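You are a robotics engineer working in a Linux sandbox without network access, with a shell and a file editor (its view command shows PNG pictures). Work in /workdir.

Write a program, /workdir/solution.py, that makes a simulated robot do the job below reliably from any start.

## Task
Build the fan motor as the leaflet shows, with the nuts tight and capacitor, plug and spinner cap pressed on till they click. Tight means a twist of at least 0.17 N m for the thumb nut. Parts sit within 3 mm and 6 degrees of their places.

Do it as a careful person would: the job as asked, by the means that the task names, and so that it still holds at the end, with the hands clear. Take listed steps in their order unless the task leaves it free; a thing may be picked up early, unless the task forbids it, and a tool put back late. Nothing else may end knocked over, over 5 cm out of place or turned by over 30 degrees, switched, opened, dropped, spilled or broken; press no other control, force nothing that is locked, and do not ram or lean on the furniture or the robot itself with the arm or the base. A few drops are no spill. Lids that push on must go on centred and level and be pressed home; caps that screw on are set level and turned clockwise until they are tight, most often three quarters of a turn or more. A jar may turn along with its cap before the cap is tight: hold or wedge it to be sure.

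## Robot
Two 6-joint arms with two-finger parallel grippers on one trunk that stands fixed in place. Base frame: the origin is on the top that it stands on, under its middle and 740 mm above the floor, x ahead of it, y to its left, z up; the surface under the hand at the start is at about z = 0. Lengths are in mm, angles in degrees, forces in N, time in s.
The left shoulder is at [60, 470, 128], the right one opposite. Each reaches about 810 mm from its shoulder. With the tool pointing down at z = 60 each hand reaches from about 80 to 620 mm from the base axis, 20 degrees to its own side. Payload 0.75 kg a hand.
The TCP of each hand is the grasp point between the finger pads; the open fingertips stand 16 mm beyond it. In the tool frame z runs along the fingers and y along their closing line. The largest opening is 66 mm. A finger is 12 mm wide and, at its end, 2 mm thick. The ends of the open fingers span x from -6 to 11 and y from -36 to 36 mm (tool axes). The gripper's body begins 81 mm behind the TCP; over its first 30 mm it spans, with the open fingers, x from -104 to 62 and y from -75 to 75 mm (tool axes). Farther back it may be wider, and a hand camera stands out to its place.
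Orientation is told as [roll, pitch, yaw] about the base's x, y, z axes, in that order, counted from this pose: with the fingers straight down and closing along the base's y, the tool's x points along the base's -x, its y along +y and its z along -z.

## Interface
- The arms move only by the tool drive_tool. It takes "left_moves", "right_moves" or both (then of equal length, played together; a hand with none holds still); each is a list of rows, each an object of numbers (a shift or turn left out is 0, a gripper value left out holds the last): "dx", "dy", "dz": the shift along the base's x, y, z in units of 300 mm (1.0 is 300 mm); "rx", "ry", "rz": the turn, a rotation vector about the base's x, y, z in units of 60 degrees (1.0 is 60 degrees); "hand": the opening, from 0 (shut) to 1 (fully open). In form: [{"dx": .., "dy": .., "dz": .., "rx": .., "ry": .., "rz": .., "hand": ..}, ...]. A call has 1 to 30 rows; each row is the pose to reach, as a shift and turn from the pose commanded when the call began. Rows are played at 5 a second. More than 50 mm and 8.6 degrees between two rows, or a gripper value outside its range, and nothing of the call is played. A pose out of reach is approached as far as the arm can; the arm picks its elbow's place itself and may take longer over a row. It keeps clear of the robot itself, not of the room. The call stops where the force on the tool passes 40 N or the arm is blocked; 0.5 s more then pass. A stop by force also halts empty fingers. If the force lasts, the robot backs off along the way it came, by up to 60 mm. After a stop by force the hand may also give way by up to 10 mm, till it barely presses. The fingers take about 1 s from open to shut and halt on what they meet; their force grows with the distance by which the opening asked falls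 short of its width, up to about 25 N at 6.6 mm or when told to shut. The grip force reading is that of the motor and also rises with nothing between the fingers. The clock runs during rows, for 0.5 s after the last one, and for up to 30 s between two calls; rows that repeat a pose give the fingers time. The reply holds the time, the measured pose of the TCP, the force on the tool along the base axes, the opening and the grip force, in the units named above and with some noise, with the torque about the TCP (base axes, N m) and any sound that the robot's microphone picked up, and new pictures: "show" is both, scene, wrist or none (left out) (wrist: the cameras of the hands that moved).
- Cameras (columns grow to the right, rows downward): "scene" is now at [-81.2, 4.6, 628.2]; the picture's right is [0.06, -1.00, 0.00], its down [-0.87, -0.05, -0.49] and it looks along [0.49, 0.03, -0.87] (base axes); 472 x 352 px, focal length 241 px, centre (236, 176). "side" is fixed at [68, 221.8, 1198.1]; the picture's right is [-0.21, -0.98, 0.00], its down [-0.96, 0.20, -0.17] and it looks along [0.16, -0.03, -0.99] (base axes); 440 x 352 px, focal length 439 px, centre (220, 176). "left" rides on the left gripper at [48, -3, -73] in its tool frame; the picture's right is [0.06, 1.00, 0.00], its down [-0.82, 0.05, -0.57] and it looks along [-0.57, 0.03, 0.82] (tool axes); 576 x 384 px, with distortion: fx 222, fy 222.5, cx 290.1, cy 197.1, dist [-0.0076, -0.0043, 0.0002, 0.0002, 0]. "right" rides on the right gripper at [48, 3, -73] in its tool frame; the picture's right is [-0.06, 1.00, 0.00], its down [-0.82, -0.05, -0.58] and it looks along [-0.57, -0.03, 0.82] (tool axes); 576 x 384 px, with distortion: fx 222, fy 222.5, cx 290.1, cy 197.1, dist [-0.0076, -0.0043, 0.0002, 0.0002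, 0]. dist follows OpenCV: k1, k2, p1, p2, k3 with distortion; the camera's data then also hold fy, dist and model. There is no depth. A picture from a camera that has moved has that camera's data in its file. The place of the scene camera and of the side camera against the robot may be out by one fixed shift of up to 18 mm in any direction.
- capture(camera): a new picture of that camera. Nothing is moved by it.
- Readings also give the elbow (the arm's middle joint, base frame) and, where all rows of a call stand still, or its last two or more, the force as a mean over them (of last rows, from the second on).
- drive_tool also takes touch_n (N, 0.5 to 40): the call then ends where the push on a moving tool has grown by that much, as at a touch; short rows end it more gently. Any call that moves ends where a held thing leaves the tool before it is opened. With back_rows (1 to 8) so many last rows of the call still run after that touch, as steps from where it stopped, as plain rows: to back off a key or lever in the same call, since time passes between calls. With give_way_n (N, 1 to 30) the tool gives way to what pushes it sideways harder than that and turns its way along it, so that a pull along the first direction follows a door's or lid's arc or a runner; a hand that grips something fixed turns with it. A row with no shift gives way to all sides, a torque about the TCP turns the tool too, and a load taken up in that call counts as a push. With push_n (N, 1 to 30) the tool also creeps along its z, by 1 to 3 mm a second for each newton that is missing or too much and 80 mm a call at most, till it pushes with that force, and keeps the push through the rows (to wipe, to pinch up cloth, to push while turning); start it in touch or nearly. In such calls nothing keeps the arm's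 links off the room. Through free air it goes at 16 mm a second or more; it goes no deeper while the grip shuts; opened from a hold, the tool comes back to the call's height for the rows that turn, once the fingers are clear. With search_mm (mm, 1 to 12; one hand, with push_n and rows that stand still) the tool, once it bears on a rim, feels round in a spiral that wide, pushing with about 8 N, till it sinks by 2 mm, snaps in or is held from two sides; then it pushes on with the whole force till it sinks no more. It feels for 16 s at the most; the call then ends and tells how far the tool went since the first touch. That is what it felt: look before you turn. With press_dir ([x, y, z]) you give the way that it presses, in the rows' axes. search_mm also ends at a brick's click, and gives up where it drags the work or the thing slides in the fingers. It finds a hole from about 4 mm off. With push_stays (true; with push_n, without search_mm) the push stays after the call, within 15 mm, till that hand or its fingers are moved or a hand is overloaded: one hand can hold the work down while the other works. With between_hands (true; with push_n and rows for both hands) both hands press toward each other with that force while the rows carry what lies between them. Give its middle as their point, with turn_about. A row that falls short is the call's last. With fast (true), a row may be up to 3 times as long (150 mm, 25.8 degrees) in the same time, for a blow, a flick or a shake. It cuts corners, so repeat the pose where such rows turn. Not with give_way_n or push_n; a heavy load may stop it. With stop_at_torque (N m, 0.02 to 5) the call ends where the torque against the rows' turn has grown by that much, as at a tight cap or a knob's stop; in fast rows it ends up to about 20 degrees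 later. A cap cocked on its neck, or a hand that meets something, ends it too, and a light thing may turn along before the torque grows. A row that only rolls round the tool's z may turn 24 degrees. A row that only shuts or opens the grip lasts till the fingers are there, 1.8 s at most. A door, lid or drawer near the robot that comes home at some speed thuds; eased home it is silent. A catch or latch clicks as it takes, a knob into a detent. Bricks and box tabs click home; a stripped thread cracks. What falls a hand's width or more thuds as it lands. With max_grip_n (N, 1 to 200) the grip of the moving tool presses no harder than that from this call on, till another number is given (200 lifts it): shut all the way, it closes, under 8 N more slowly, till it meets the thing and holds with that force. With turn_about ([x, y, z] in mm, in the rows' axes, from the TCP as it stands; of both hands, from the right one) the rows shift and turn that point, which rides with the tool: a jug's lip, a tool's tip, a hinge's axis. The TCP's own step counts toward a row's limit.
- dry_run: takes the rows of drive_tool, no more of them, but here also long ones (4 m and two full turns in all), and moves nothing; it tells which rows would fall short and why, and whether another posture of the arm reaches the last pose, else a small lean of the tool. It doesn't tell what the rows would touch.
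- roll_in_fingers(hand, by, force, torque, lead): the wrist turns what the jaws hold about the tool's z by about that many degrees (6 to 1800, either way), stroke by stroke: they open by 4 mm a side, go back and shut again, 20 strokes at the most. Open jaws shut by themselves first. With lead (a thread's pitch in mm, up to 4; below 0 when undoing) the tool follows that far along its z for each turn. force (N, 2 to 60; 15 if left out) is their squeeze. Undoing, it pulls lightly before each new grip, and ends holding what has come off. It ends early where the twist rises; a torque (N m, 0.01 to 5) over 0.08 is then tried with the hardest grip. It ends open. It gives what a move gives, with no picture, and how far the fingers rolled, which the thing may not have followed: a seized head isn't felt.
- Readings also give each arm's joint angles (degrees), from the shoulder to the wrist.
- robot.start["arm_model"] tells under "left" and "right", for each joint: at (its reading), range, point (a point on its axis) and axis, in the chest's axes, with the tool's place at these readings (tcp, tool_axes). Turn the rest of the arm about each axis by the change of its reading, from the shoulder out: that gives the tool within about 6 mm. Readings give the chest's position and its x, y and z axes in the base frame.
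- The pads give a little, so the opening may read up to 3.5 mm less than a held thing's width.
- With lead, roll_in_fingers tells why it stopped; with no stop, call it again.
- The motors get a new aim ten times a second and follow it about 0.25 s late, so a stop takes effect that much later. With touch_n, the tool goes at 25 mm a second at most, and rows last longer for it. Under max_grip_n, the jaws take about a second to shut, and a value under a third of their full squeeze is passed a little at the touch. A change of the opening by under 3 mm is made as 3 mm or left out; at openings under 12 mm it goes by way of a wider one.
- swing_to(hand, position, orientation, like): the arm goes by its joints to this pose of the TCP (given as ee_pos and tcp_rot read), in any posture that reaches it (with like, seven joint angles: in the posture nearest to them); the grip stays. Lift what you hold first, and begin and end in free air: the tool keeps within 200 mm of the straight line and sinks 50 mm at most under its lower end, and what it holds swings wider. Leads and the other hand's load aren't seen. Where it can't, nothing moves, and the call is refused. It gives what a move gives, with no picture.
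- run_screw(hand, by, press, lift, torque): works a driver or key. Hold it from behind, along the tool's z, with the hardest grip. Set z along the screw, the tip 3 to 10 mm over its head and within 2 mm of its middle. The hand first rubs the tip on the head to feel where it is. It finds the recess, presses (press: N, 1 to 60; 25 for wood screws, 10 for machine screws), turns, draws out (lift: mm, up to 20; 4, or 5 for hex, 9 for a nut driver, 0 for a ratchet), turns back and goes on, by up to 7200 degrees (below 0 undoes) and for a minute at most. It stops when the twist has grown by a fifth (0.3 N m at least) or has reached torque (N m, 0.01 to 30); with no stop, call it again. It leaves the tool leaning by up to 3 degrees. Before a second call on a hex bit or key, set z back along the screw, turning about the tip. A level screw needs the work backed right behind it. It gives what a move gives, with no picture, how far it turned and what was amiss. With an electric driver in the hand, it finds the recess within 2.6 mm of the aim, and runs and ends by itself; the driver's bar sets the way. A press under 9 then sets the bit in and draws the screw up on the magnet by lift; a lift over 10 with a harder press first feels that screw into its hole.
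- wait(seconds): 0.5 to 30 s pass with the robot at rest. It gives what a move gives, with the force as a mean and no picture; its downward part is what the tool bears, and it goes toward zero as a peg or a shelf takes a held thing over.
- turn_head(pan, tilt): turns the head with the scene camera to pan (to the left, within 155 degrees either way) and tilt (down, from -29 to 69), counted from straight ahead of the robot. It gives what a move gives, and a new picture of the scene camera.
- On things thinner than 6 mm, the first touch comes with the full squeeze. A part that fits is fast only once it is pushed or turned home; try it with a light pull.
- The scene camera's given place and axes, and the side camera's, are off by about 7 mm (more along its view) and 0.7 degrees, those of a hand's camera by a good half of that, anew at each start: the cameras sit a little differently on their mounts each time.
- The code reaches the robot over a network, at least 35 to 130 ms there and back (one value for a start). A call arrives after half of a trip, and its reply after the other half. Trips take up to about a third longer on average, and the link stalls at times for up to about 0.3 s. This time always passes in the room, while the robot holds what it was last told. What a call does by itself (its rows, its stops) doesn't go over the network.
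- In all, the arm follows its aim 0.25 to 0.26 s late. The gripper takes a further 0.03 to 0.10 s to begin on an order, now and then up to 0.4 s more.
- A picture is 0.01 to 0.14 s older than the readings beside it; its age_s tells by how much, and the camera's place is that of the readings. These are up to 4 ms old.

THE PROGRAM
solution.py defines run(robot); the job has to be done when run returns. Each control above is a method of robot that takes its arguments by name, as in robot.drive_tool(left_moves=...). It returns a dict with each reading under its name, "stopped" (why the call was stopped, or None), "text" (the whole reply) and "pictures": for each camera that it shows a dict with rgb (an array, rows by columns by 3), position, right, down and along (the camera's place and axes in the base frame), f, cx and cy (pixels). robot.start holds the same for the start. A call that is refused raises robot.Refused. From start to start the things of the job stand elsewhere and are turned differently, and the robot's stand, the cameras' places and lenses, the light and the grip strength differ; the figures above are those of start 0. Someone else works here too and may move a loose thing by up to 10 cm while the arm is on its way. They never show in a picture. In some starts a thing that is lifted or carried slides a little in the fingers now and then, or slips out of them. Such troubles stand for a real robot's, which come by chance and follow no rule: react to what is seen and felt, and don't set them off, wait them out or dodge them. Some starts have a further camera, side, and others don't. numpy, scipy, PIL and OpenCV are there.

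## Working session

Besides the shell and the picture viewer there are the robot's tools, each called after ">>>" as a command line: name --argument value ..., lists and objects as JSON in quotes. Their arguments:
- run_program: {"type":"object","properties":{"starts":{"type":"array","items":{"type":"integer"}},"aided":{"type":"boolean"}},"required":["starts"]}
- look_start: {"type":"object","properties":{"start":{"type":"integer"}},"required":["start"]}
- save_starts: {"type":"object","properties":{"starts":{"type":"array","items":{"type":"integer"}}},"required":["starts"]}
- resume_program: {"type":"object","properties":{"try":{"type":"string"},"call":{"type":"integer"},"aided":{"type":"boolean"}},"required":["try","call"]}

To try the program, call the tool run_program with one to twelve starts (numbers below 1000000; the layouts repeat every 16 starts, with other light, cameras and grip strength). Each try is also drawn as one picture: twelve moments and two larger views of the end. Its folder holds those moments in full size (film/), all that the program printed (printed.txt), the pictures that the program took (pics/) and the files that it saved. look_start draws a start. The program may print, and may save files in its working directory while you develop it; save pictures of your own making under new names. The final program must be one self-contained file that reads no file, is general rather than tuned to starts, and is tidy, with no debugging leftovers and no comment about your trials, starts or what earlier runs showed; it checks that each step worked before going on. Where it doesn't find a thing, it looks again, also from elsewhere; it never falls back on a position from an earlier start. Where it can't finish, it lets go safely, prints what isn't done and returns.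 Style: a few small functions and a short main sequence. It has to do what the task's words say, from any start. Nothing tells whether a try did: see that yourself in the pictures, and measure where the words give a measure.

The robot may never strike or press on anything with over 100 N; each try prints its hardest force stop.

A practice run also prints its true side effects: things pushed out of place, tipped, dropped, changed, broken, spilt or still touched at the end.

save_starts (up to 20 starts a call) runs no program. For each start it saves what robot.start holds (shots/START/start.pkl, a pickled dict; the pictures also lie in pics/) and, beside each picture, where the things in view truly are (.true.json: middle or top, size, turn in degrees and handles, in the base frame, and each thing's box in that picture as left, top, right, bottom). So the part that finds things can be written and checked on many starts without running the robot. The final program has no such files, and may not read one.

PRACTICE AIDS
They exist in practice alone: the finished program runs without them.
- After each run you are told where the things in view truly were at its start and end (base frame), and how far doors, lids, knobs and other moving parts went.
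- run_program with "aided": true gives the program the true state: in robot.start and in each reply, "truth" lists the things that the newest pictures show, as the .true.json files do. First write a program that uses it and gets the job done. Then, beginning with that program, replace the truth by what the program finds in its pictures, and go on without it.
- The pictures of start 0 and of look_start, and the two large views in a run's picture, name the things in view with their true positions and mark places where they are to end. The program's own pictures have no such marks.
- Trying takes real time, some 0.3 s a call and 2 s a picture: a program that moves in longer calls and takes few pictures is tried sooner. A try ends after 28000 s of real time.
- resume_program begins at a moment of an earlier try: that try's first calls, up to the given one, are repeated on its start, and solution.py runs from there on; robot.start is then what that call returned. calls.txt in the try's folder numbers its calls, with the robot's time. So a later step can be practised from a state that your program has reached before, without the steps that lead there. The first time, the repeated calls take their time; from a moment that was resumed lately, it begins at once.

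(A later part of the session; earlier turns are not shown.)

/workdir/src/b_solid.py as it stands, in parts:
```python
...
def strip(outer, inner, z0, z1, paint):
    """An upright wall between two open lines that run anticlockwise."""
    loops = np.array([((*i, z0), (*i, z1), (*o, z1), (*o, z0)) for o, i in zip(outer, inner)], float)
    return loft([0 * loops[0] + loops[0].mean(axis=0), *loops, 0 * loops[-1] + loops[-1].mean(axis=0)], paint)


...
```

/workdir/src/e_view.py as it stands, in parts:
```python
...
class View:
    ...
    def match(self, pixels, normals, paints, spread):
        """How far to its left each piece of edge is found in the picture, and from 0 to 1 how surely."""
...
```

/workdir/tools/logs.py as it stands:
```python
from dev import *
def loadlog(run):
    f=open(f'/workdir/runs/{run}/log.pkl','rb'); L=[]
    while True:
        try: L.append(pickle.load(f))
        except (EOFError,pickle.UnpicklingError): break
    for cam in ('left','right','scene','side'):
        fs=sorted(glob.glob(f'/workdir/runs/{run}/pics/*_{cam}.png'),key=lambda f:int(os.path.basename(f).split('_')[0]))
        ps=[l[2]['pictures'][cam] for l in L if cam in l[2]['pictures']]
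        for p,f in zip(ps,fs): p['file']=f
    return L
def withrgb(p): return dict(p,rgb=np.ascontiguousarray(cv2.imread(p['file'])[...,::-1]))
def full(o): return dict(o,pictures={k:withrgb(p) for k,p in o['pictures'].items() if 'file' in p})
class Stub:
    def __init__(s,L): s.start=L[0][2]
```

```bash
cd /workdir; cat > tools/hs2.py <<'EOF'
import re, sys, glob, collections, numpy as np
def arr(s): return np.array([float(x) for x in s.split()])
rows = collections.defaultdict(list)
for f in sorted(sum((glob.glob(f'runs/{p}_start*/dev.txt') for p in sys.argv[1:]), [])):
    fresh, rf, plan = False, None, ''
    for line in open(f):
        if ' plan ' in line: plan = line[line.find('lean'):].strip()
        if 'gripped gap' in line: fresh = True
        m = re.match(r'\[(\d+) \d+s\]\s+refit (.*?) q (\S+) \[(.*?)\] \[(.*?)\]', line)
        if m: rf = m
        m = re.match(r'\[(\d+) \d+s\]\s+hold (.*?) gap (\S+) len (\S+) \[(.*?)\] \[(.*?)\]', line)
        if m and fresh:
            rows[m[2]].append((f.split('/')[1], arr(m[5]).max(), arr(m[6]), arr(rf[5])[2], plan)); fresh = False
for k, r in rows.items():
    d = np.array([x[2] for x in r]); print(k, len(r), 'share %.2f..%.2f' % (min(x[1] for x in r), max(x[1] for x in r)), 'median', np.median(d, 0).round(1), 'mad', (1.48 * np.median(np.abs(d - np.median(d, 0)), 0)).round(1), 'refit dz %.1f' % np.median([x[3] for x in r]))
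    if k in ('plug', 'capacitor', 'spinner cap'):
        for x in r: print('    ', x[0], x[1], x[2].round(1), x[3], x[4])
EOF
python3 tools/hs2.py 011 012 014; sed -n 140,242p src/e_view.py | grep -n "^def \|^class " ; grep -n "def track" -A28 src/f_find.py; grep -n "^def fit" -A32 src/e_view.py
```

```text
bearing 32 share 0.32..0.70 median [-0.3  0.2 -0.1  0.3  0.8 -0. ] mad [0.4 0.2 0.4 0.6 0.5 0.1] refit dz -0.1
rotor 15 share 0.36..0.49 median [ 0.1  0.5  2.1 -0.2  0.   0.1] mad [2.1 0.8 3.2 0.3 1.1 0.2] refit dz 0.1
spacer 5 share 0.41..0.51 median [-0.3  0.3  0.9 -0.4 -1.3  0.1] mad [0.1 0.2 1.1 0.9 0.5 0.1] refit dz 0.3
spinner cap 11 share 0.23..0.61 median [-0.3  0.3 -0.   0.1  0.8  0. ] mad [0.3 0.2 0.3 0.4 1.1 0.1] refit dz 0.1
     011_start0 0.58 [-0.3  0.4 -0.3  0.3  0.9 -0.1] 0.09 lean 0 width 26 tool tilt 0 [ inf 4.79]
     011_start0 0.34 [-0.   0.2  0.4  0.3  1.   0. ] 0.12 lean 0 width 26 tool tilt 0 [0.21]
     011_start6 0.37 [-0.1  0.2 -0.   0.2  0.   0. ] 0.13 lean 0 width 26 tool tilt 0 [0.09]
     012_start0 0.23 [ 0.4  0.1 -1.2 -0.2  8.   0.1] 1.22 lean 52 width 26 tool tilt 38 [ inf 6.55]
     012_start0 0.26 [-1.1  0.4  3.1  0.2  4.  -0.2] 0.5 lean 52 width 26 tool tilt 38 [ inf 5.99 5.17]
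     012_start0 0.28 [-1.4  0.5  4.  -1.  -1.6  0.2] -0.1 lean 52 width 26 tool tilt 38 [ inf 8.91 5.19]
     012_start0 0.28 [-0.6  0.2  0.8 -0.2 -0.1  0.1] 0.38 lean 90 width 26 tool tilt 0 [ inf 9.19 9.22]
     012_start0 0.56 [-0.3  1.  -0.1 -0.7 -0.3  0.2] 0.35 lean 52 width 26 tool tilt 37 [ inf 8.73 5.35]
     012_start0 0.29 [-0.5  0.3 -0.  -0.2  0.3 -0. ] 0.04 lean 0 width 26 tool tilt 0 [0.18]
     014_start30 0.61 [-0.3  0.4 -0.2  0.1  0.8  0. ] -0.2 lean 0 width 26 tool tilt 0
     014_start30 0.44 [ 0.4  0.1 -0.   0.7  0.8  0.1] 0.83 lean 8 width 26 tool tilt 7
stator yoke 16 share 0.34..0.50 median [ 0.1  0.2  0.  -0.1 -0.1  0. ] mad [0.3 0.2 0.5 0.1 0.2 0.1] refit dz 0.4
red pole 9 share 0.35..0.48 median [-0.6  0.6  0.6 -0.2 -0.2  0. ] mad [0.1 0.9 0.3 0.5 0.2 0.2] refit dz 0.4
yellow pole 7 share 0.29..0.53 median [-0.6  0.1  0.6  0.1 -0.7 -0.1] mad [0.2 0.4 0.4 0.1 0.6 0.5] refit dz 0.2
capacitor 15 share 0.29..0.64 median [-0.3  0.3  0.2  0.1 -0.3 -0.1] mad [0.8 0.4 1.4 0.9 1.5 0.5] refit dz 0.1
     011_start2 0.3 [-0.3  0.1  1.1 -0.6  1.1 -0.4] -1.68 lean 45 width 16 tool tilt 47 [ inf 6.96 7.43]
     011_start2 0.49 [-0.5 -0.1  0.2  0.2 -1.2 -0.1] 0.19 lean 0 width 16 tool tilt 0 [0.44]
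     012_start10 0.37 [-0.3  1.  -1.4 -0.7 -0.3  0.5] -2.44 lean 90 width 38 tool tilt 17 [  inf 12.01 11.42]
     012_start10 0.45 [-1.1  0.6 -0.7  0.1 -1.1 -0.3] 1.28 lean 52 width 38 tool tilt 36 [ inf 9.26 6.77]
     012_start10 0.44 [-0.1  0.6 -1.2  0.1 -0.4 -0.2] -0.17 lean 52 width 38 tool tilt 38 [ inf 9.2  6.76]
     012_start10 0.38 [-0.2  0.4  1.7 -0.3  1.8  0.1] 0.05 lean 0 width 38 tool tilt 1 [0.61]
     012_start2 0.44 [-1.  -0.8  1.1  1.7 -0.1  0.3] -0.98 lean 60 width 38 tool tilt 36 [  inf 12.96 13.91]
     012_start2 0.64 [ 0.1  0.3 -0.4 -0.9  1.8 -0.1] 0.49 lean 38 width 38 tool tilt 53 [ inf 4.93]
     012_start2 0.5 [-0.8 -0.4  0.8  0.5 -0.7  1.1] -0.58 lean 0 width 38 tool tilt 0 [0.41]
     014_start20 0.45 [-1.5  0.3 -0.5 -1.5 -1.5 -0.6] 1.9 lean 90 width 38 tool tilt 0
     014_start20 0.33 [ 2.8  0.  -4.3  0.6  3.3  0.8] 0.03 lean 38 width 38 tool tilt 53
     014_start20 0.29 [-0.7  0.  -0.6  0.4 -1.3  0.2] 0.17 lean 0 width 38 tool tilt 0
     014_start29 0.43 [ 0.3  0.7  2.   2.3 -1.7 -0.5] 0.86 lean 90 width 30 tool tilt 1
     014_start29 0.48 [ 3.4  0.6  5.5 -1.  12.4 -0.5] 1.84 lean 45 width 38 tool tilt 45
     014_start29 0.31 [-0.9  0.6  1.4 -1.3 -0.2 -0.6] -0.2 lean 0 width 38 tool tilt 1
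drive collar 4 share 0.43..0.53 median [-0.9  0.2  0.6 -0.3 -0.6  0. ] mad [0.8 0.1 0.4 0.6 1.2 0.1] refit dz 0.5
impeller 6 share 0.21..0.52 median [ 0.3  0.  -0.4  0.2  0.3  0.1] mad [0.1 0.6 1.3 1.  0.3 0.2] refit dz -0.4
end shield 8 share 0.40..0.53 median [-0.   0.2 -0.2 -0.1 -0.1 -0. ] mad [0.1 0.1 0.1 0.1 0.1 0.1] refit dz 0.8
thumb nut 31 share 0.27..0.71 median [ 0.  -0.3  0.8  1.2  6.2 -0.2] mad [0.4 0.3 1.6 1.2 1.1 0.4] refit dz 0.1
plug 16 share 0.39..0.51 median [-0.7  0.9  0.3  0.2 -0.1 -0.7] mad [0.3 0.1 0.3 0.7 0.7 0.1] refit dz 0.1
     012_start12 0.48 [-0.6  0.4  0.4  0.9 -0.7  0.1] 0.1 lean 98 width 24 tool tilt 8 [  inf 11.69 12.54]
     012_start12 0.42 [-1.   0.9  0.3  0.  -0.6 -0.8] -0.15 lean 90 width 24 tool tilt 0 [  inf  8.82 10.4 ]
     012_start12 0.39 [-0.6  0.9  0.4 -0.2 -0.8 -0.7] 0.07 lean 90 width 24 tool tilt 0 [  inf  8.77 10.15]
     012_start12 0.39 [-0.7  0.9  0.6 -0.2 -0.7 -0.8] 0.24 lean 90 width 24 tool tilt 0 [  inf  8.78 10.1 ]
     012_start12 0.4 [-0.9  0.9  0.6  0.6 -0.  -0.7] -0.11 lean 90 width 24 tool tilt 0 [  inf  8.78 10.14]
     012_start12 0.42 [-1.2  0.7  0.1  0.4 -0.4 -0.4] -0.18 lean 90 width 24 tool tilt 0 [  inf  8.77 10.13]
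     012_start12 0.43 [-0.8  0.9  0.3 -0.3 -0.1 -0.8] 0.1 lean 90 width 24 tool tilt 0 [  inf  8.77 10.16]
     012_start12 0.44 [-0.8  0.8  0.3  1.1  0.2 -0.8] -0.08 lean 90 width 24 tool tilt 0 [  inf  8.78 10.14]
     012_start12 0.42 [-0.5  1.   0.2  0.5 -0.4 -1.1] 0.19 lean 90 width 24 tool tilt 0 [  inf  8.76 10.17]
     012_start12 0.43 [-1.   0.9  0.4  0.  -0.1 -0.8] -0.36 lean 90 width 24 tool tilt 0 [  inf  8.76 10.14]
     012_start12 0.45 [-0.6  0.8  0.4  1.   0.5 -0.6] -0.11 lean 90 width 24 tool tilt 0 [  inf  8.78 10.13]
     012_start12 0.39 [-0.3  0.9  0.6 -0.5 -0.  -0.8] -0.03 lean 90 width 24 tool tilt 0 [  inf  8.75 10.14]
     014_start20 0.5 [ 0.5  0.2 -1.4 -0.5 -0.6  0.1] 0.96 lean 52 width 24 tool tilt 38
     014_start29 0.4 [-0.2  0.4 -0.4  0.7  0.8 -0.7] 0.72 lean 90 width 24 tool tilt 1
     014_start29 0.51 [ 1.   0.5 -1.8 -1.6  9.6 -1. ] 0.19 lean 52 width 24 tool tilt 38
     014_start29 0.47 [-1.   0.3  1.3  0.5  2.  -0.2] 0.07 lean 0 width 24 tool tilt 0
7:def fit(solid, views, expected, prior, others=(), spreads=(2.5, 2, 1.5, 1.2, 1, 0.8, 0.8), start=None, masked=True):
28:class Patch:
88:def climb(solid, patches, poses, rounds, settle=lambda tried: tried):
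206:def track(kind, view, expected, prior, known, mm=5, degrees=6):
207-    """A thing that is expected within so many mm and degrees of a pose, as a view shows it."""
208-    patch = Patch(view, apply(expected, kind.middle), kind.radius + mm, known)
209-    rounds = [(1, 300, mm, degrees), (1, 160, mm / 2, degrees / 2), (1, 90, mm / 4, degrees / 4)]
210-    starts = expected, climb(kind, [patch], expected[None], rounds)[0]
211-    return max((rated(kind, fit(kind, [view], expected, prior, known, start=start), [patch]) for start in starts),
212-               key=lambda part: part.quality)
213-
214-
215-def find_in(view, kind, poses):
216-    """The fit of a large thing in a view whose own place is only roughly known, near one of these poses."""
217-    patch = Patch(view, apply(poses[len(poses) // 2], kind.middle), 1.1 * kind.radius)
218-    at = climb(kind, [patch], poses, [(20, 20, 5, (2.5, 2.5, 4)), (6, 40, 3, 2), (3, 50, 1.5, 1)])[0]
219-    return fit(kind, [view], at, stiffness(10, 4), spreads=WIDE)
220-
221-
222-def find_fixed(kind, views, guesses, mm, degrees):
223-    """The pose of the base or the board, which stand flat. Each guess is a set of poses at one spot."""
224-    grid = np.linspace(-mm, mm, 13)
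225-    shaken = np.array([shift(x, y) @ turn(Z, yaw) for x in grid for y in grid for yaw in np.linspace(-degrees, degrees, 11)])
226-    for poses in guesses:
227-        near = best_views(views, poses[0][:3, 3], kind.radius, 3)
228-        fits = [[find_in(view, kind, at @ shaken) for view in near] for at in poses]
229-        best = max(fits, key=lambda row: sum(f.share + view.contrast(kind, f.at) for f, view in zip(row, near)))
230-        DBG.append(np.round([np.mean([f.share + view.contrast(kind, f.at) for f, view in zip(row, near)]) for row in fits], 2))
231-        if near and np.mean([f.share for f in best]) > 0.27:
232-            at = np.median([f.at for f in best], axis=0)
233-            return shift(*at[:2, 3]) @ turn(Z, np.degrees(np.arctan2(at[1, 0], at[0, 0])))
234-    raise Unfinished(f'the {kind.name} was not found')
146:def fit(solid, views, expected, prior, others=(), spreads=(2.5, 2, 1.5, 1.2, 1, 0.8, 0.8), start=None, masked=True):
147-    """Fits a solid to its edges. Gives its pose as the last view has it (the views' places disagree a little),
148-    what the pictures tell of that, the share of its edges that was found, and their length in pixels."""
149-    spring = stiffness(0.8, 0.3) * (1 if len(views) > 1 else 1e6)
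150-    at = expected if start is None else start
151-    own = [at] * len(views)
152-    for number, spread in enumerate(spreads):
153-        if number % 4 == 0:
154-            outlines = [view.outline(solid, place, others, masked) for view, place in zip(views, own)]
155-        terms = [view.equations(solid, place, outline, spread) for view, place, outline in zip(views, own, outlines)]
156-        gives = [np.linalg.inv(matrix + spring) for matrix, _, _ in terms]
157-        pulls = [vector + matrix @ difference(place, at) for (matrix, vector, _), place in zip(terms, own)]
158-        information = sum(spring @ give @ matrix for give, (matrix, _, _) in zip(gives, terms))
159-        pull = sum(spring @ give @ pull for give, pull in zip(gives, pulls)) + prior @ difference(expected, at)
160-        step = np.linalg.solve(information + prior, pull)
161-        own = [nudged(at, give @ (pull + spring @ step)) for give, pull in zip(gives, pulls)]
162-        at = nudged(at, step)
163-    found, sought = sum(lengths for _, _, lengths in terms)
164-    return Fit(own[-1], information, found / (sought + 1e-9), sought)
165-
166-
167-class Patch:
168-    """A view turned toward a spot and scaled to a thing's radius, as maps of how much each pixel speaks for an edge
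169-    in each of 8 directions and for each paint. Known things in front of the spot leave it blank."""
170-    SIZE = 100
171-
172-    def __init__(self, view, spot, radius, known=()):
173-        camera, size = aimed(view.at[:3, 3], spot), self.SIZE
174-        distance = np.linalg.norm(spot - camera[:3, 3])
175-        self.pixel = (radius + 5) / 34
176-        own = lens(distance / self.pixel, size / 2 - 0.5, size / 2 - 0.5)
177-        self.eye, self.projection = camera[:3, 3], own @ inverse(camera)[:3]
178-        warp = own @ camera[:3, :3].T @ view.at[:3, :3] @ np.linalg.inv(view.lens)
```

```bash
cd /workdir; cat src/i_bench.py
```

```text
# ---------------------------------------------------------------- the bench and what lies on it

def hand_pose(x, y, z, yaw=0, tilt=0):
    return shift(x, y, z) @ turn(Z, yaw) @ turn(Y, -tilt) @ FINGERS_DOWN


PARKED = {'left': hand_pose(250, 420, 260, -20), 'right': hand_pose(250, -400, 260, 20)}
OVERVIEW = {
    'left': ((310, 170, 220, 0, 5), (310, 30, 210, 0, 10), (160, 20, 210, 0, 0), (240, 90, 210, -90, 10),
             (290, 230, 210, -90, 20), (330, 190, 210, -180, 0), (280, 90, 210, 80, 0), (150, 170, 220, 0, -10),
             (260, 340, 220, 0, -5), (330, 500, 220, 0, 0)),
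    'right': ((320, -260, 220, 0, 5), (150, -220, 220, 0, -10), (300, -200, 210, -80, 0), (300, -60, 210, 0, 10),
              (230, 20, 210, 45, 25), (270, 30, 210, 85, 25), (320, -50, 210, 130, 15)),
}
SURE, LIKELY = 0.6, 0.48
TABLE = (30, -480), (640, 720)
LOOKS = np.array([turn(Y, tilt) @ FINGERS_DOWN @ shift(-8, 0, -away) for away in (85, 130, 190) for tilt in (0, 20, -20)])

# The paints that give some kinds away, and the inner and outer radius of the ring that these paints fill.
LARGE_KINDS = (((IMPELLER,), ('blue',), 0, 84), ((YOKE,), ('iron', 'black', 'grey'), 39, 54),
               ((SHIELD,), ('grey', 'steel', 'white'), 45, 54), ((ROTOR,), ('steel', 'grey', 'iron'), 0, 21))
SMALL_KINDS = (((RED_POLE, YELLOW_POLE), ('red', 'copper'), 0, 12), ((YELLOW_POLE, NUT, SPACER), ('brass', 'yellow'), 0, 9),
               ((BEARING, PLUG, CAP, CAPACITOR, COLLAR), ('white', 'grey', 'steel', 'black', 'iron'), 0, 15))


class Bench:
    """The two arms, and what is known of the table: fixed things, built-in parts, loose parts and other clutter."""

    def __init__(self, robot, needed):
        self.left, self.right = self.arms = Arm(robot, 'left'), Arm(robot, 'right')
        self.needed, self.working = collections.Counter(needed), self.left
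        self.fixed, self.leaflets, self.built, self.loose, self.clutter, self.bumps = {}, [], [], [], 160, 0

    def things(self, but=None):
        return [*self.fixed.items(), *[(part.kind, part.at) for part in self.leaflets + self.built + self.loose if part is not but]]

    def near(self, spot, but=None):
        """The known things close enough to a spot to hide it or show behind it."""
        return [(kind, at) for kind, at in self.things(but) if np.linalg.norm((at[:3, 3] - spot)[:2]) < kind.radius + 70]

    def relief(self, but=None):
        return Relief([MAST] + self.things(but), self.clutter)

    def ground(self):
        return Relief([*self.fixed.items(), *[(part.kind, part.at) for part in self.built]])

    def missing(self):
        return self.needed - collections.Counter(part.kind for part in self.loose + self.built + [arm.load for arm in self.arms] if part)

    def go(self, arm, goal, **options):
        """Takes a hand to a pose over whatever is in the way, or may have been put there; the other hand makes room."""
        if arm is not self.working:
            self.go(self.working, PARKED[self.working.side])
            self.working = arm
        tallest = max(kind.corners[:, 2].max() for kind in [RED_POLE, *self.missing(), *[part.kind for part in self.loose]])
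        if arm.drive(route(arm, goal, self.relief(), tallest + 25 + 50 * self.bumps), **options):
            self.bumps += 1
            arm.move(shift(z=30) @ arm.tool)
            raise Mishap('the hand met something on its way')

    def look(self, arm, goal, **options):
        self.go(arm, goal, show='wrist', **options)
        return seen_by(arm)

    def look_at(self, spot, views):
        """A close view of a spot, from another side than the views that there are."""
        relief, choices = self.relief(), []
        tools = shift(*spot[:2], 12) @ YAWS[:, None] @ LOOKS
        rays = apply(tools.reshape(-1, 4, 4), self.left.mount[:3, 3]) - (spot + 12 * Z)
        sight = spot + 12 * Z + rays[:, None] * np.linspace(0.15, 0.8, 14)[:, None]
        cost = np.linalg.norm(rays, axis=1) / 60 + 2 * np.any(relief.under(sight) > sight[..., 2].clip(70), axis=1)
        cost += 3 * (relief.under(tools[..., :3, 3], 75) > tools[..., 2, 3] - 2 * TIP).ravel()
        for view in close_views(views, spot):
            cost += 3 * (1 - np.linalg.norm(unit(rays) - unit(view.at[:3, 3] - spot), axis=1) / 0.45).clip(0)
        for arm in self.arms:
            total = cost + costs(arm, tools @ shift(z=10), 66, relief).ravel() + 1.5 * (arm is not self.working)
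            choices.append((total.min(), arm, tools.reshape(-1, 4, 4)[total.argmin()]))
        total, arm, tool = min(choices, key=lambda choice: choice[0])
        return [self.look(arm, tool, opening=66)] if np.isfinite(total) else []

    def look_closer(self, spots, views):
        """More views, till each spot shows in two close ones."""
        views, waiting = list(views), [spot for spot in spots for _ in range(2)]
        while waiting:
            arm = self.working
            spot = waiting.pop(np.argmin([np.linalg.norm(spot - arm.tool[:3, 3]) + 900 * (arm.sign * spot[1] < -40) for spot in waiting]))
            if len(close_views(views, spot)) < 2:
                views += self.look_at(spot, views)
        return views

    def overview(self):
        """Views of the whole table, from a little elsewhere each time."""
        views, aside = [], shift(*RANDOM.uniform(-20, 20, 2) * bool(self.fixed), 30 * bool(self.built))
        for arm in sorted(self.arms, key=lambda arm: arm.sign):
            views += [self.look(arm, aside @ hand_pose(*place), opening=66) for place in OVERVIEW[arm.side]]
            arm.white = np.median([view.table for view in views if view.arm is arm], axis=0)
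        for view in views:
            view.table = view.table_colour(view.arm.white)
        return views

    def survey(self):
        """Looks the whole table over for the parts that are missing or in doubt."""
        views = self.overview()
        if not self.fixed:
            self.fixed = Calibration(self.arms, views).places
            self.leaflets = [Part(LEAFLET, at) for at in Hints(views, self.things(), (340, -800), TABLE[1], 4).leaflets()]
        self.loose = [part for part in self.loose if part.quality > SURE]
        hints = Hints(views, self.things(), *TABLE)
        self.take_stock(hints, views, LARGE_KINDS)
        self.clutter = hints.heights()
        spots = itertools.islice(hints.spots(self.missing_paints(), 0, 12), self.missing().total() + 6)
        views = self.look_closer(spots, views)
        hints = Hints(views, self.things(), *TABLE)
        self.take_stock(hints, views, LARGE_KINDS + SMALL_KINDS)
        self.clutter = hints.heights()

    def take_inventory(self):
        """Surveys the table till all parts are known, as one may be moved meanwhile; doubtful ones get another look."""
        for _ in range(3):
            self.survey()
            for part in [part for part in self.loose if part.quality < SURE]:
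                self.loose.remove(part)
                self.search(part.middle * [1, 1, 0])
            log('INVENTORY', len(self.loose), 'missing', [kind.name for kind in self.missing()])
            if not self.missing():
                return

    def search(self, spot):
        """Looks around a spot for the parts that have gone missing."""
        views = self.look_at(spot, [])
        low, high = np.maximum(spot[:2] - 150, TABLE[0]), np.minimum(spot[:2] + 150, TABLE[1])
        for around in ([], [spot + 85 * quarter[:3, 0] for quarter in QUARTERS]):
            for place in around:
                views += self.look_at(place, views)
            hints = Hints(views, self.things(), low, high)
            views = self.look_closer(itertools.islice(hints.spots(self.missing_paints(), 0, 12), 2), views)
            self.take_stock(Hints(views, self.things(), low, high), views, LARGE_KINDS + SMALL_KINDS)
            if not self.missing():
                return

    def missing_paints(self):
        return {paint for kinds, paints, _, _ in LARGE_KINDS + SMALL_KINDS if set(kinds) & set(self.missing()) for paint in paints}

    def take_stock(self, hints, views, groups):
        """Adds the missing parts of these groups that the views show."""
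        ground = self.ground()
        for part in self.loose:
            hints.forget(part.kind, part.at)
        found = []
        for kinds, *marks in groups:
            wanted = collections.Counter({kind: self.missing()[kind] for kind in kinds})
            for spot in itertools.islice(hints.spots(*marks), wanted.total() + 6):
                if not +wanted:
                    break
                parts = [part for part in recognise(kinds, views, spot, ground, self.near(spot)) if part.quality > LIKELY]
                log('  spot', spot[:2], *[f'{p.kind.name} q {p.quality:.2f} ev {p.evidence:.0f} {p.middle.round()} t{angle_between(p.at[:3, 2], Z):.0f};' for p in parts[:2]])
                if parts and (parts[0].quality > SURE + 0.05 or any(map(parts[0].overlaps, found))):
                    hints.forget(parts[0].kind, parts[0].at)
                    wanted[parts[0].kind] -= parts[0].quality > SURE
                found += parts
        found = [part for part in found if all(part.evidence > 0.75 * other.evidence for other in found if part.overlaps(other))]
        for part in sorted(found, key=lambda part: -part.quality - np.log(abs(part.evidence))):
            if self.missing()[part.kind] and not any(map(part.overlaps, self.loose)):
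                self.loose.append(part)
                hints.forget(part.kind, part.at)


def seen_by(arm):
    pictures = arm.reply['pictures'] or arm.robot.capture(camera=arm.side)['pictures']
    return View(arm, pictures[arm.side])


def close_views(views, spot):
    near = [view for view in views if np.linalg.norm(view.at[:3, 3] - spot) < 235 and view.shows(spot + 15 * DIRECTIONS[70::5]).all()]
    return best_views(near, spot, 15, 2) if near else []
```

```bash
cd /workdir; cat tools/rp.py | head -60; cat tools/mk.sh; cat tools/devlog.py | cut -c1-220
```

```text
# replays the pictures of a logged run as Views
from logs import *
def logviews(run,upto=999):
    L=loadlog(run); st=Stub(L); arms={h:Arm(st,h) for h in ('left','right')}; V=[]
    for n,(name,kw,o) in enumerate(L[1:upto+1],1):
        for h,a in arms.items():
            if h+'_ee_pos' in o: a.note(o)
            if h in o['pictures'] and 'file' in o['pictures'][h]: v=View(a,withrgb(o['pictures'][h])); v.n=n; V.append(v)
    return L,(arms['left'],arms['right']),V
def whiten(arms,V):
    for a in arms:
        a.white=np.median([v.table for v in V[:17] if v.arm is a],axis=0)
    for v in V: v.table=v.table_colour(v.arm.white)
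#!/bin/bash
# usage: mk.sh exp/e4.py
cd /workdir; cat src/*.py tools/devlog.py $1 > solution.py


# ---- dev only
import pickle as _pickle, time as _time, traceback as _tb, glob as _glob, os as _os
cv2.setNumThreads(1)
class Logged:
    def __init__(s, robot):
        global _R
        _R = s; s.r = robot; s.start = robot.start; s.Refused = robot.Refused; s.f = open('log.pkl', 'wb'); s.n = 0; s.t = robot.start.get('time_s', 0); s.dump('start', {}, robot.start)
    def dump(s, name, kw, o):
        o = dict(o); o['pictures'] = {k: {a: b for a, b in v.items() if a != 'rgb'} for k, v in o.get('pictures', {}).items()}
        _pickle.dump((name, kw, o), s.f); s.f.flush()
    def __getattr__(s, name):
        def call(**kw):
            o = getattr(s.r, name)(**kw); s.n += 1; s.dump(name, kw, o); s.t = o.get('time_s', s.t); s.last = o
            if o.get('stopped') and 'as much as was asked' not in o['stopped']: log('   STOP', o['stopped'][:170])
            return o
        return call
_LOG = open('dev.txt', 'w') if not globals().get('OFFLINE') else None
_R = None
def log(*a):
    print(*([f'[{_R.n} {_R.t:.0f}s]'] if _R else []), *a, file=_LOG, flush=True)
np.set_printoptions(precision=2, suppress=True, linewidth=220)
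DEG = np.array([1, 1, 1, 57.2958, 57.2958, 57.2958])
def _kinds(): return {k.name: k for k in globals().values() if isinstance(k, Kind)}
def state_of(bench):
    parts = lambda L: [(p.kind.name, p.at, p.quality, p.evidence) for p in L]
    return dict(arms=[{k: v for k, v in vars(a).items() if k not in ('robot', 'reply')} for a in bench.arms], working=bench.working.side,
                fixed={k.name: v for k, v in bench.fixed.items()}, leaflets=parts(bench.leaflets), built=parts(bench.built), loose=parts(bench.loose), clutter=np.uint16(bench.clutter))
def checkpoint(bench, tag, **more):
    import zlib
    open(f'cp_{_R.n}_{tag}.z', 'wb').write(zlib.compress(_pickle.dumps(dict(state_of(bench), t=_R.t, **more))))
def restored(robot, needed, path):
    import zlib
    d = _pickle.loads(zlib.decompress(open(path, 'rb').read())); K = _kinds(); b = Bench.__new__(Bench); b.needed = collections.Counter(needed); b.arms = []
    for v in d['arms']:
        a = Arm.__new__(Arm); vars(a).update(v); a.robot = robot; a.reply = dict(robot.start, pictures={}); b.arms.append(a)
    b.arms = tuple(b.arms); b.left, b.right = b.arms; b.working = b.left if d['working'] == 'left' else b.right
    b.bumps = 0; b.fixed = {K[k]: v for k, v in d['fixed'].items() if k in K}; b.leaflets, b.built, b.loose = ([Part(K[p[0]], *p[1:]) for p in d.get(k, [])] for k in ('leaflets', 'built', 'loose')); b.clutter = np.float3
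    return b, d
_ND = [0]
def dump(view, items, tag, others=None):
    if _R is None: return
    _ND[0] += 1; s, a = items[0]; sc = 3 if s.radius < 40 else 2 if s.radius < 80 else 1.25
    im = cv2.resize(cv2.convertScaleAbs(view.image[..., ::-1], alpha=1.25), None, fx=sc, fy=sc, interpolation=cv2.INTER_CUBIC)
    idx = view.outline(s, a, view.hand[:2] if others is None else others, False)[0]; uv = (view.project(apply(a, s.points[idx])) + 0.5) * sc - 0.5
    for u, v in uv.clip(-99, 9999): cv2.circle(im, (int(u * 16), int(v * 16)), 7, (0, 255, 0), -1, cv2.LINE_AA, 4)
    c = np.median(uv, axis=0) if len(uv) else np.array([288, 192]) * sc
    im = np.ascontiguousarray(cv2.getRectSubPix(im, (400, 400), tuple(np.float64(c.round().clip(0, 2000) + .5)))[::-1, ::-1])
    cv2.putText(im, f'{_R.n} {tag} {s.name}', (4, 16), 0, .55, (255, 255, 255), 2); cv2.imwrite(f'd_{_ND[0]:03d}_{tag}.jpg', im)
_FP = {0: [340.1, 102.3], 1: [340.1, 100.8], 2: [342.8, 91.7], 4: [330.0, 128.9], 5: [353.8, 350.1], 6: [337.8, 108.3], 7: [308.3, 173.9], 8: [312.6, 167.1], 9: [311.7, 168.6], 10: [344.0, 86.4], 11: [345.8, 78.7], 12: [
def which(robot): return min(_FP, key=lambda s: np.linalg.norm(np.subtract(_FP[s], robot.start["left_ee_pos"][:2]))) % 16
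def off_place(arm, place): return f"{difference(inverse(place) @ arm.tool @ arm.load.at, np.eye(4)) * DEG} push {arm.push}"
def off_truth(point):
    T = (getattr(_R, 'last', None) or {}).get('truth') or []
    T = T.get('things', []) if isinstance(T, dict) else T
    if not T: return ''
    t = min(T, key=lambda t: np.linalg.norm(np.subtract(t.get('centre', t.get('top')), point)))
    return f"TRUE {np.subtract(t.get('centre', t.get('top')), point).round(1)} tilt {t.get('tilt')}"
SPOIL = [0]
def spoil(step):
    a = RANDOM.uniform(0, 6.28); log('   spoiled by', SPOIL[0] * np.array([np.cos(a), np.sin(a)])) if SPOIL[0] else None
    return shift(SPOIL[0] * np.cos(a), SPOIL[0] * np.sin(a))
```

```bash
cd /workdir; grep -v 'trim\|spot' runs/014_start21/dev.txt | awk -F'[][ ]' '$2>=183 && $2<=197' | cut -c1-200; echo; grep -v 'trim\|spot' runs/014_start24/dev.txt | awk -F'[][ ]' '($2>=186 && $2<=228) || ($2>=436 && $2<=443)' | cut -c1-200; grep -n '^18[5-9]\|^19[0-2]' runs/014_start21/calls.txt | cut -c1-200; ls runs/014_start21/film | tail -3; ls runs/014_start21/*.png
```

```text
[187 533s] TRIAL shield P3 off 1.3 2.5 T (0.6 3.8|0.4 f-2) (1.0 -1.0|-6.8 f0) -> (0.0 0.1|-19.9 f1)  9s
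[189 540s] MISHAP the end shield slipped out of the fingers
[197 575s]  fitting 0.11075072852554323 0.0 39.8 0.0
[197 575s] MISHAP no end shield is known
[197 575s]  fitting 0.11075072852554323 0.0 39.8 0.0
[197 575s] MISHAP no end shield is known
[197 575s] STEP 10 thumb nut cpu 63
[197 575s]  fitting 0.10187637421873579 0.0 23.0 0.4
[197 575s]  plans [0.07  inf  inf 0.11]
[197 575s]  plan thumb nut [140.98 -65.01   6.82] direct left cost 0.1 lean 0 width 23 tool tilt 0

[190 682s] TRIAL shield P3 off 1.9 -0.5 T (0.2 0.3|0.8 f-3) (1.8 0.4|-9.6 f4) -> (0.5 1.0|-25.9 f1)  8s
[192 686s]    STOP stopped in row 5 (left hand): the force on the tool passed its limit at 40 N (the readings are from after the stop); the commanded pose is now the measured one
[192 686s] MISHAP the end shield slipped out of the fingers
[197 706s]  fitting 0.9657623534365977 0.0 39.8 0.0
[197 706s]  plans [0.12]
[197 706s]  plan end shield [368.25 181.61  86.82] direct left cost 0.1 lean 0 width 40 tool tilt 0
[198 711s]    refit end shield q 0.87 [0.54 0.54] [ 0.85 -0.26 -0.29  0.36 -0.32  0.04]
[201 715s]    at grip [-0.45 -0.09 -0.2   0.35  0.18 -0.08] push -0.4
[202 717s]    gripped gap 39.4 (width 39.8) force 29.9
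[203 719s]    hold end shield gap 39.4 len 3289 [0.47 0.3  0.32 0.39 0.18] [-0.09  0.23  0.07 -0.08 -0.05  0.09] TRUE [-1.7 -1.7 -0.8] tilt 0
[204 721s]    STOP stopped in row 6 (left hand): the force on the tool passed its limit at 47 N (the readings are from after the stop); the commanded pose is now the measured one
[204 721s] MISHAP the end shield slipped out of the fingers
[218 781s]  fitting 0.10080425849729968 0.0 39.8 0.0
[218 781s] MISHAP no end shield is known
[218 781s] STEP 10 thumb nut cpu 89
[218 781s]  fitting 0.060300279173286536 0.0 23.0 0.4
[218 781s]  plans [0.07  inf  inf  inf]
[218 781s]  plan thumb nut [418.98  24.38  18.67] direct left cost 0.1 lean 0 width 23 tool tilt 0
[220 789s]    refit thumb nut q 1.03 [0.57 0.57] [-0.2  -0.62  0.22  0.02 -0.18 -0.2 ]
[225 797s]    at grip [-1.07 -1.24  3.71 -0.36 -0.5  -0.51] push -2.4
[225 797s]    gripped gap 44.6 (width 23.0) force 0.2
[227 800s] MISHAP the fingers missed the thumb nut
[437 1162s]   over rim 10.8 [ 0.43  0.1  12.49  0.59  0.66 -0.36] push -2.1
[441 1166s]   lowered [ 0.38  0.    8.52 -0.07 -0.38 -0.12] push -1.0
[442 1173s] MISHAP the thumb nut slipped out of the fingers
185:185 531.4 s drive_tool
186:186 532.2 s drive_tool
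187:187 533.4 s drive_tool
188:188 535.4 s drive_tool
189:189 540.3 s drive_tool
190:190 543.4 s drive_tool
191:191 546.9 s drive_tool
192:192 552.6 s drive_tool
09_630s.png
10_924s.png
11_984s.png
runs/014_start21/film.png
```

```bash
cd /workdir; cp -r src src_old6; grep -n "class Mishap" -B3 -A14 src/*.py | cut -d- -f3- | cut -c1-170; grep -n "^class Part" -A26 src/f_find.py | cut -c1-170; grep -n "^def stiffness" -A10 src/*.py | cut -c1-190; grep -n "^def onto" -A6 src/a_geom.py; cat tools/ed.py; sed -n 1,12p tools/dry.py | cut -c1-200
```

```text
    """The job can't go on; the message says why."""


src/a_geom.py:19:class Mishap(Exception):
    """A step went wrong in a way that allows another try. If a part went missing, the spot is where it last was."""

    def __init__(self, message, spot=None):
        super().__init__(message)
        self.spot = spot


# ---------------------------------------------------------------- poses

X, Y, Z = np.eye(3)


def turn(axis, degrees):
    """The pose that turns about an axis through the origin."""
140:class Part:
141-    """A thing that was found: its kind, its pose, how well it fits the pictures, and how much of them it explains."""
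142-
143-    def __init__(self, kind, at, quality=0.0, evidence=0.0):
144-        self.kind, self.at, self.quality, self.evidence = kind, at, quality, evidence
145-
146-    @property
147-    def middle(self):
148-        return apply(self.at, self.kind.middle)
149-
150-    def overlaps(self, other):
151-        return np.linalg.norm((self.middle - other.middle)[:2]) < 16
152-
153-    @property
154-    def leans(self):
155-        return np.min((self.at @ self.kind.alike)[:, 2, :3] @ self.kind.downs.T) > -np.cos(np.radians(3))
156-
157-
158-def rated(kind, fitted, patches):
159-    edges, paints, possible = sum(patch.score(kind, fitted.at[None])[0] for patch in patches)
160-    DBG.append((kind.name, round(angle_between(fitted.at[:3, 2], Z)), fitted.share, edges / (possible + 100), paints / (possible + 100), possible))
161-    return Part(kind, fitted.at, fitted.share + (edges + paints) / (possible + 100), (edges + paints) * fitted.share)
162-
163-
164-Guess = collections.namedtuple('Guess', 'score kind at leaning odds')
165-
166-
src/a_geom.py:81:def stiffness(mm, degrees, axes=np.eye(4), lever=(0, 0, 0)):
src/a_geom.py-82-    """The information matrix of a pose that is known to so many mm and degrees, along each of these axes or all.
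src/a_geom.py-83-    The lever leads from the pose's origin to the point that this is said of."""
src/a_geom.py-84-    both = np.kron(np.eye(2), axes[:3, :3])
src/a_geom.py-85-    both[3:, :3] = np.cross(lever, axes[:3, :3].T).T
src/a_geom.py-86-    return both * np.r_[np.ones(3) * mm, np.radians(np.ones(3) * degrees)] ** -2.0 @ both.T
src/a_geom.py-87-
src/a_geom.py-88-
src/a_geom.py-89-def aimed(eye, target):
src/a_geom.py-90-    """A pose at the eye with its z toward the target."""
src/a_geom.py-91-    along = unit(target - eye)
102:def onto(a, b):
103-    """The shortest turn that brings one direction onto another."""
104-    axis = np.cross(a, b)
105-    return turn(unit(axis) if np.linalg.norm(axis) > 1e-6 else aimed(0 * a, a)[:3, 0], angle_between(a, b))
def sub(p,*pairs):
    p='/workdir/'+p; s=open(p).read()
    for a,b in pairs:
        assert s.count(a)==1,(p,a,s.count(a)); s=s.replace(a,b)
    open(p,'w').write(s)
def cut(p,a,b,new):
    p='/workdir/'+p; s=open(p).read(); assert s.count(a)==1,(p,a,s.count(a)); i=s.index(a); j=s.index(b,i+1) if b else len(s)
    open(p,'w').write(s[:i]+new+s[j:])
from fake import *
import dev
st=int(sys.argv[2]) if len(sys.argv)>2 else 0
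K=dev._kinds(); B,P=pickle.load(open('/workdir/view/cal1.pkl','rb'))[st][1]
things=[(BASE,B),(BOARD,P)]+[(K[n],at) for n,at,q,ok in pickle.load(open(f'/workdir/view/gt{st}.pkl','rb'))]
things.append((Solid(box(0,4,-210,210,0,300,'white'),50),B@shift(175)@turn(Y,15)))
os.makedirs(f'/tmp/dry{st}',exist_ok=True); src=open(sys.argv[1]).read(); os.chdir(f'/tmp/dry{st}'); dev._LOG=open('dev.txt','w'); exec(compile(src,sys.argv[1],'exec'),vars(dev)); r=Fake(st,things)
if os.environ.get('PROF'):
    import cProfile,pstats; pr=cProfile.Profile(); pr.runcall(dev.run,r); pstats.Stats(pr).sort_stats('cumtime').print_stats(40)
else: dev.run(r)
print('calls',r.n,'pics',r.pics,'t',r.t)
```

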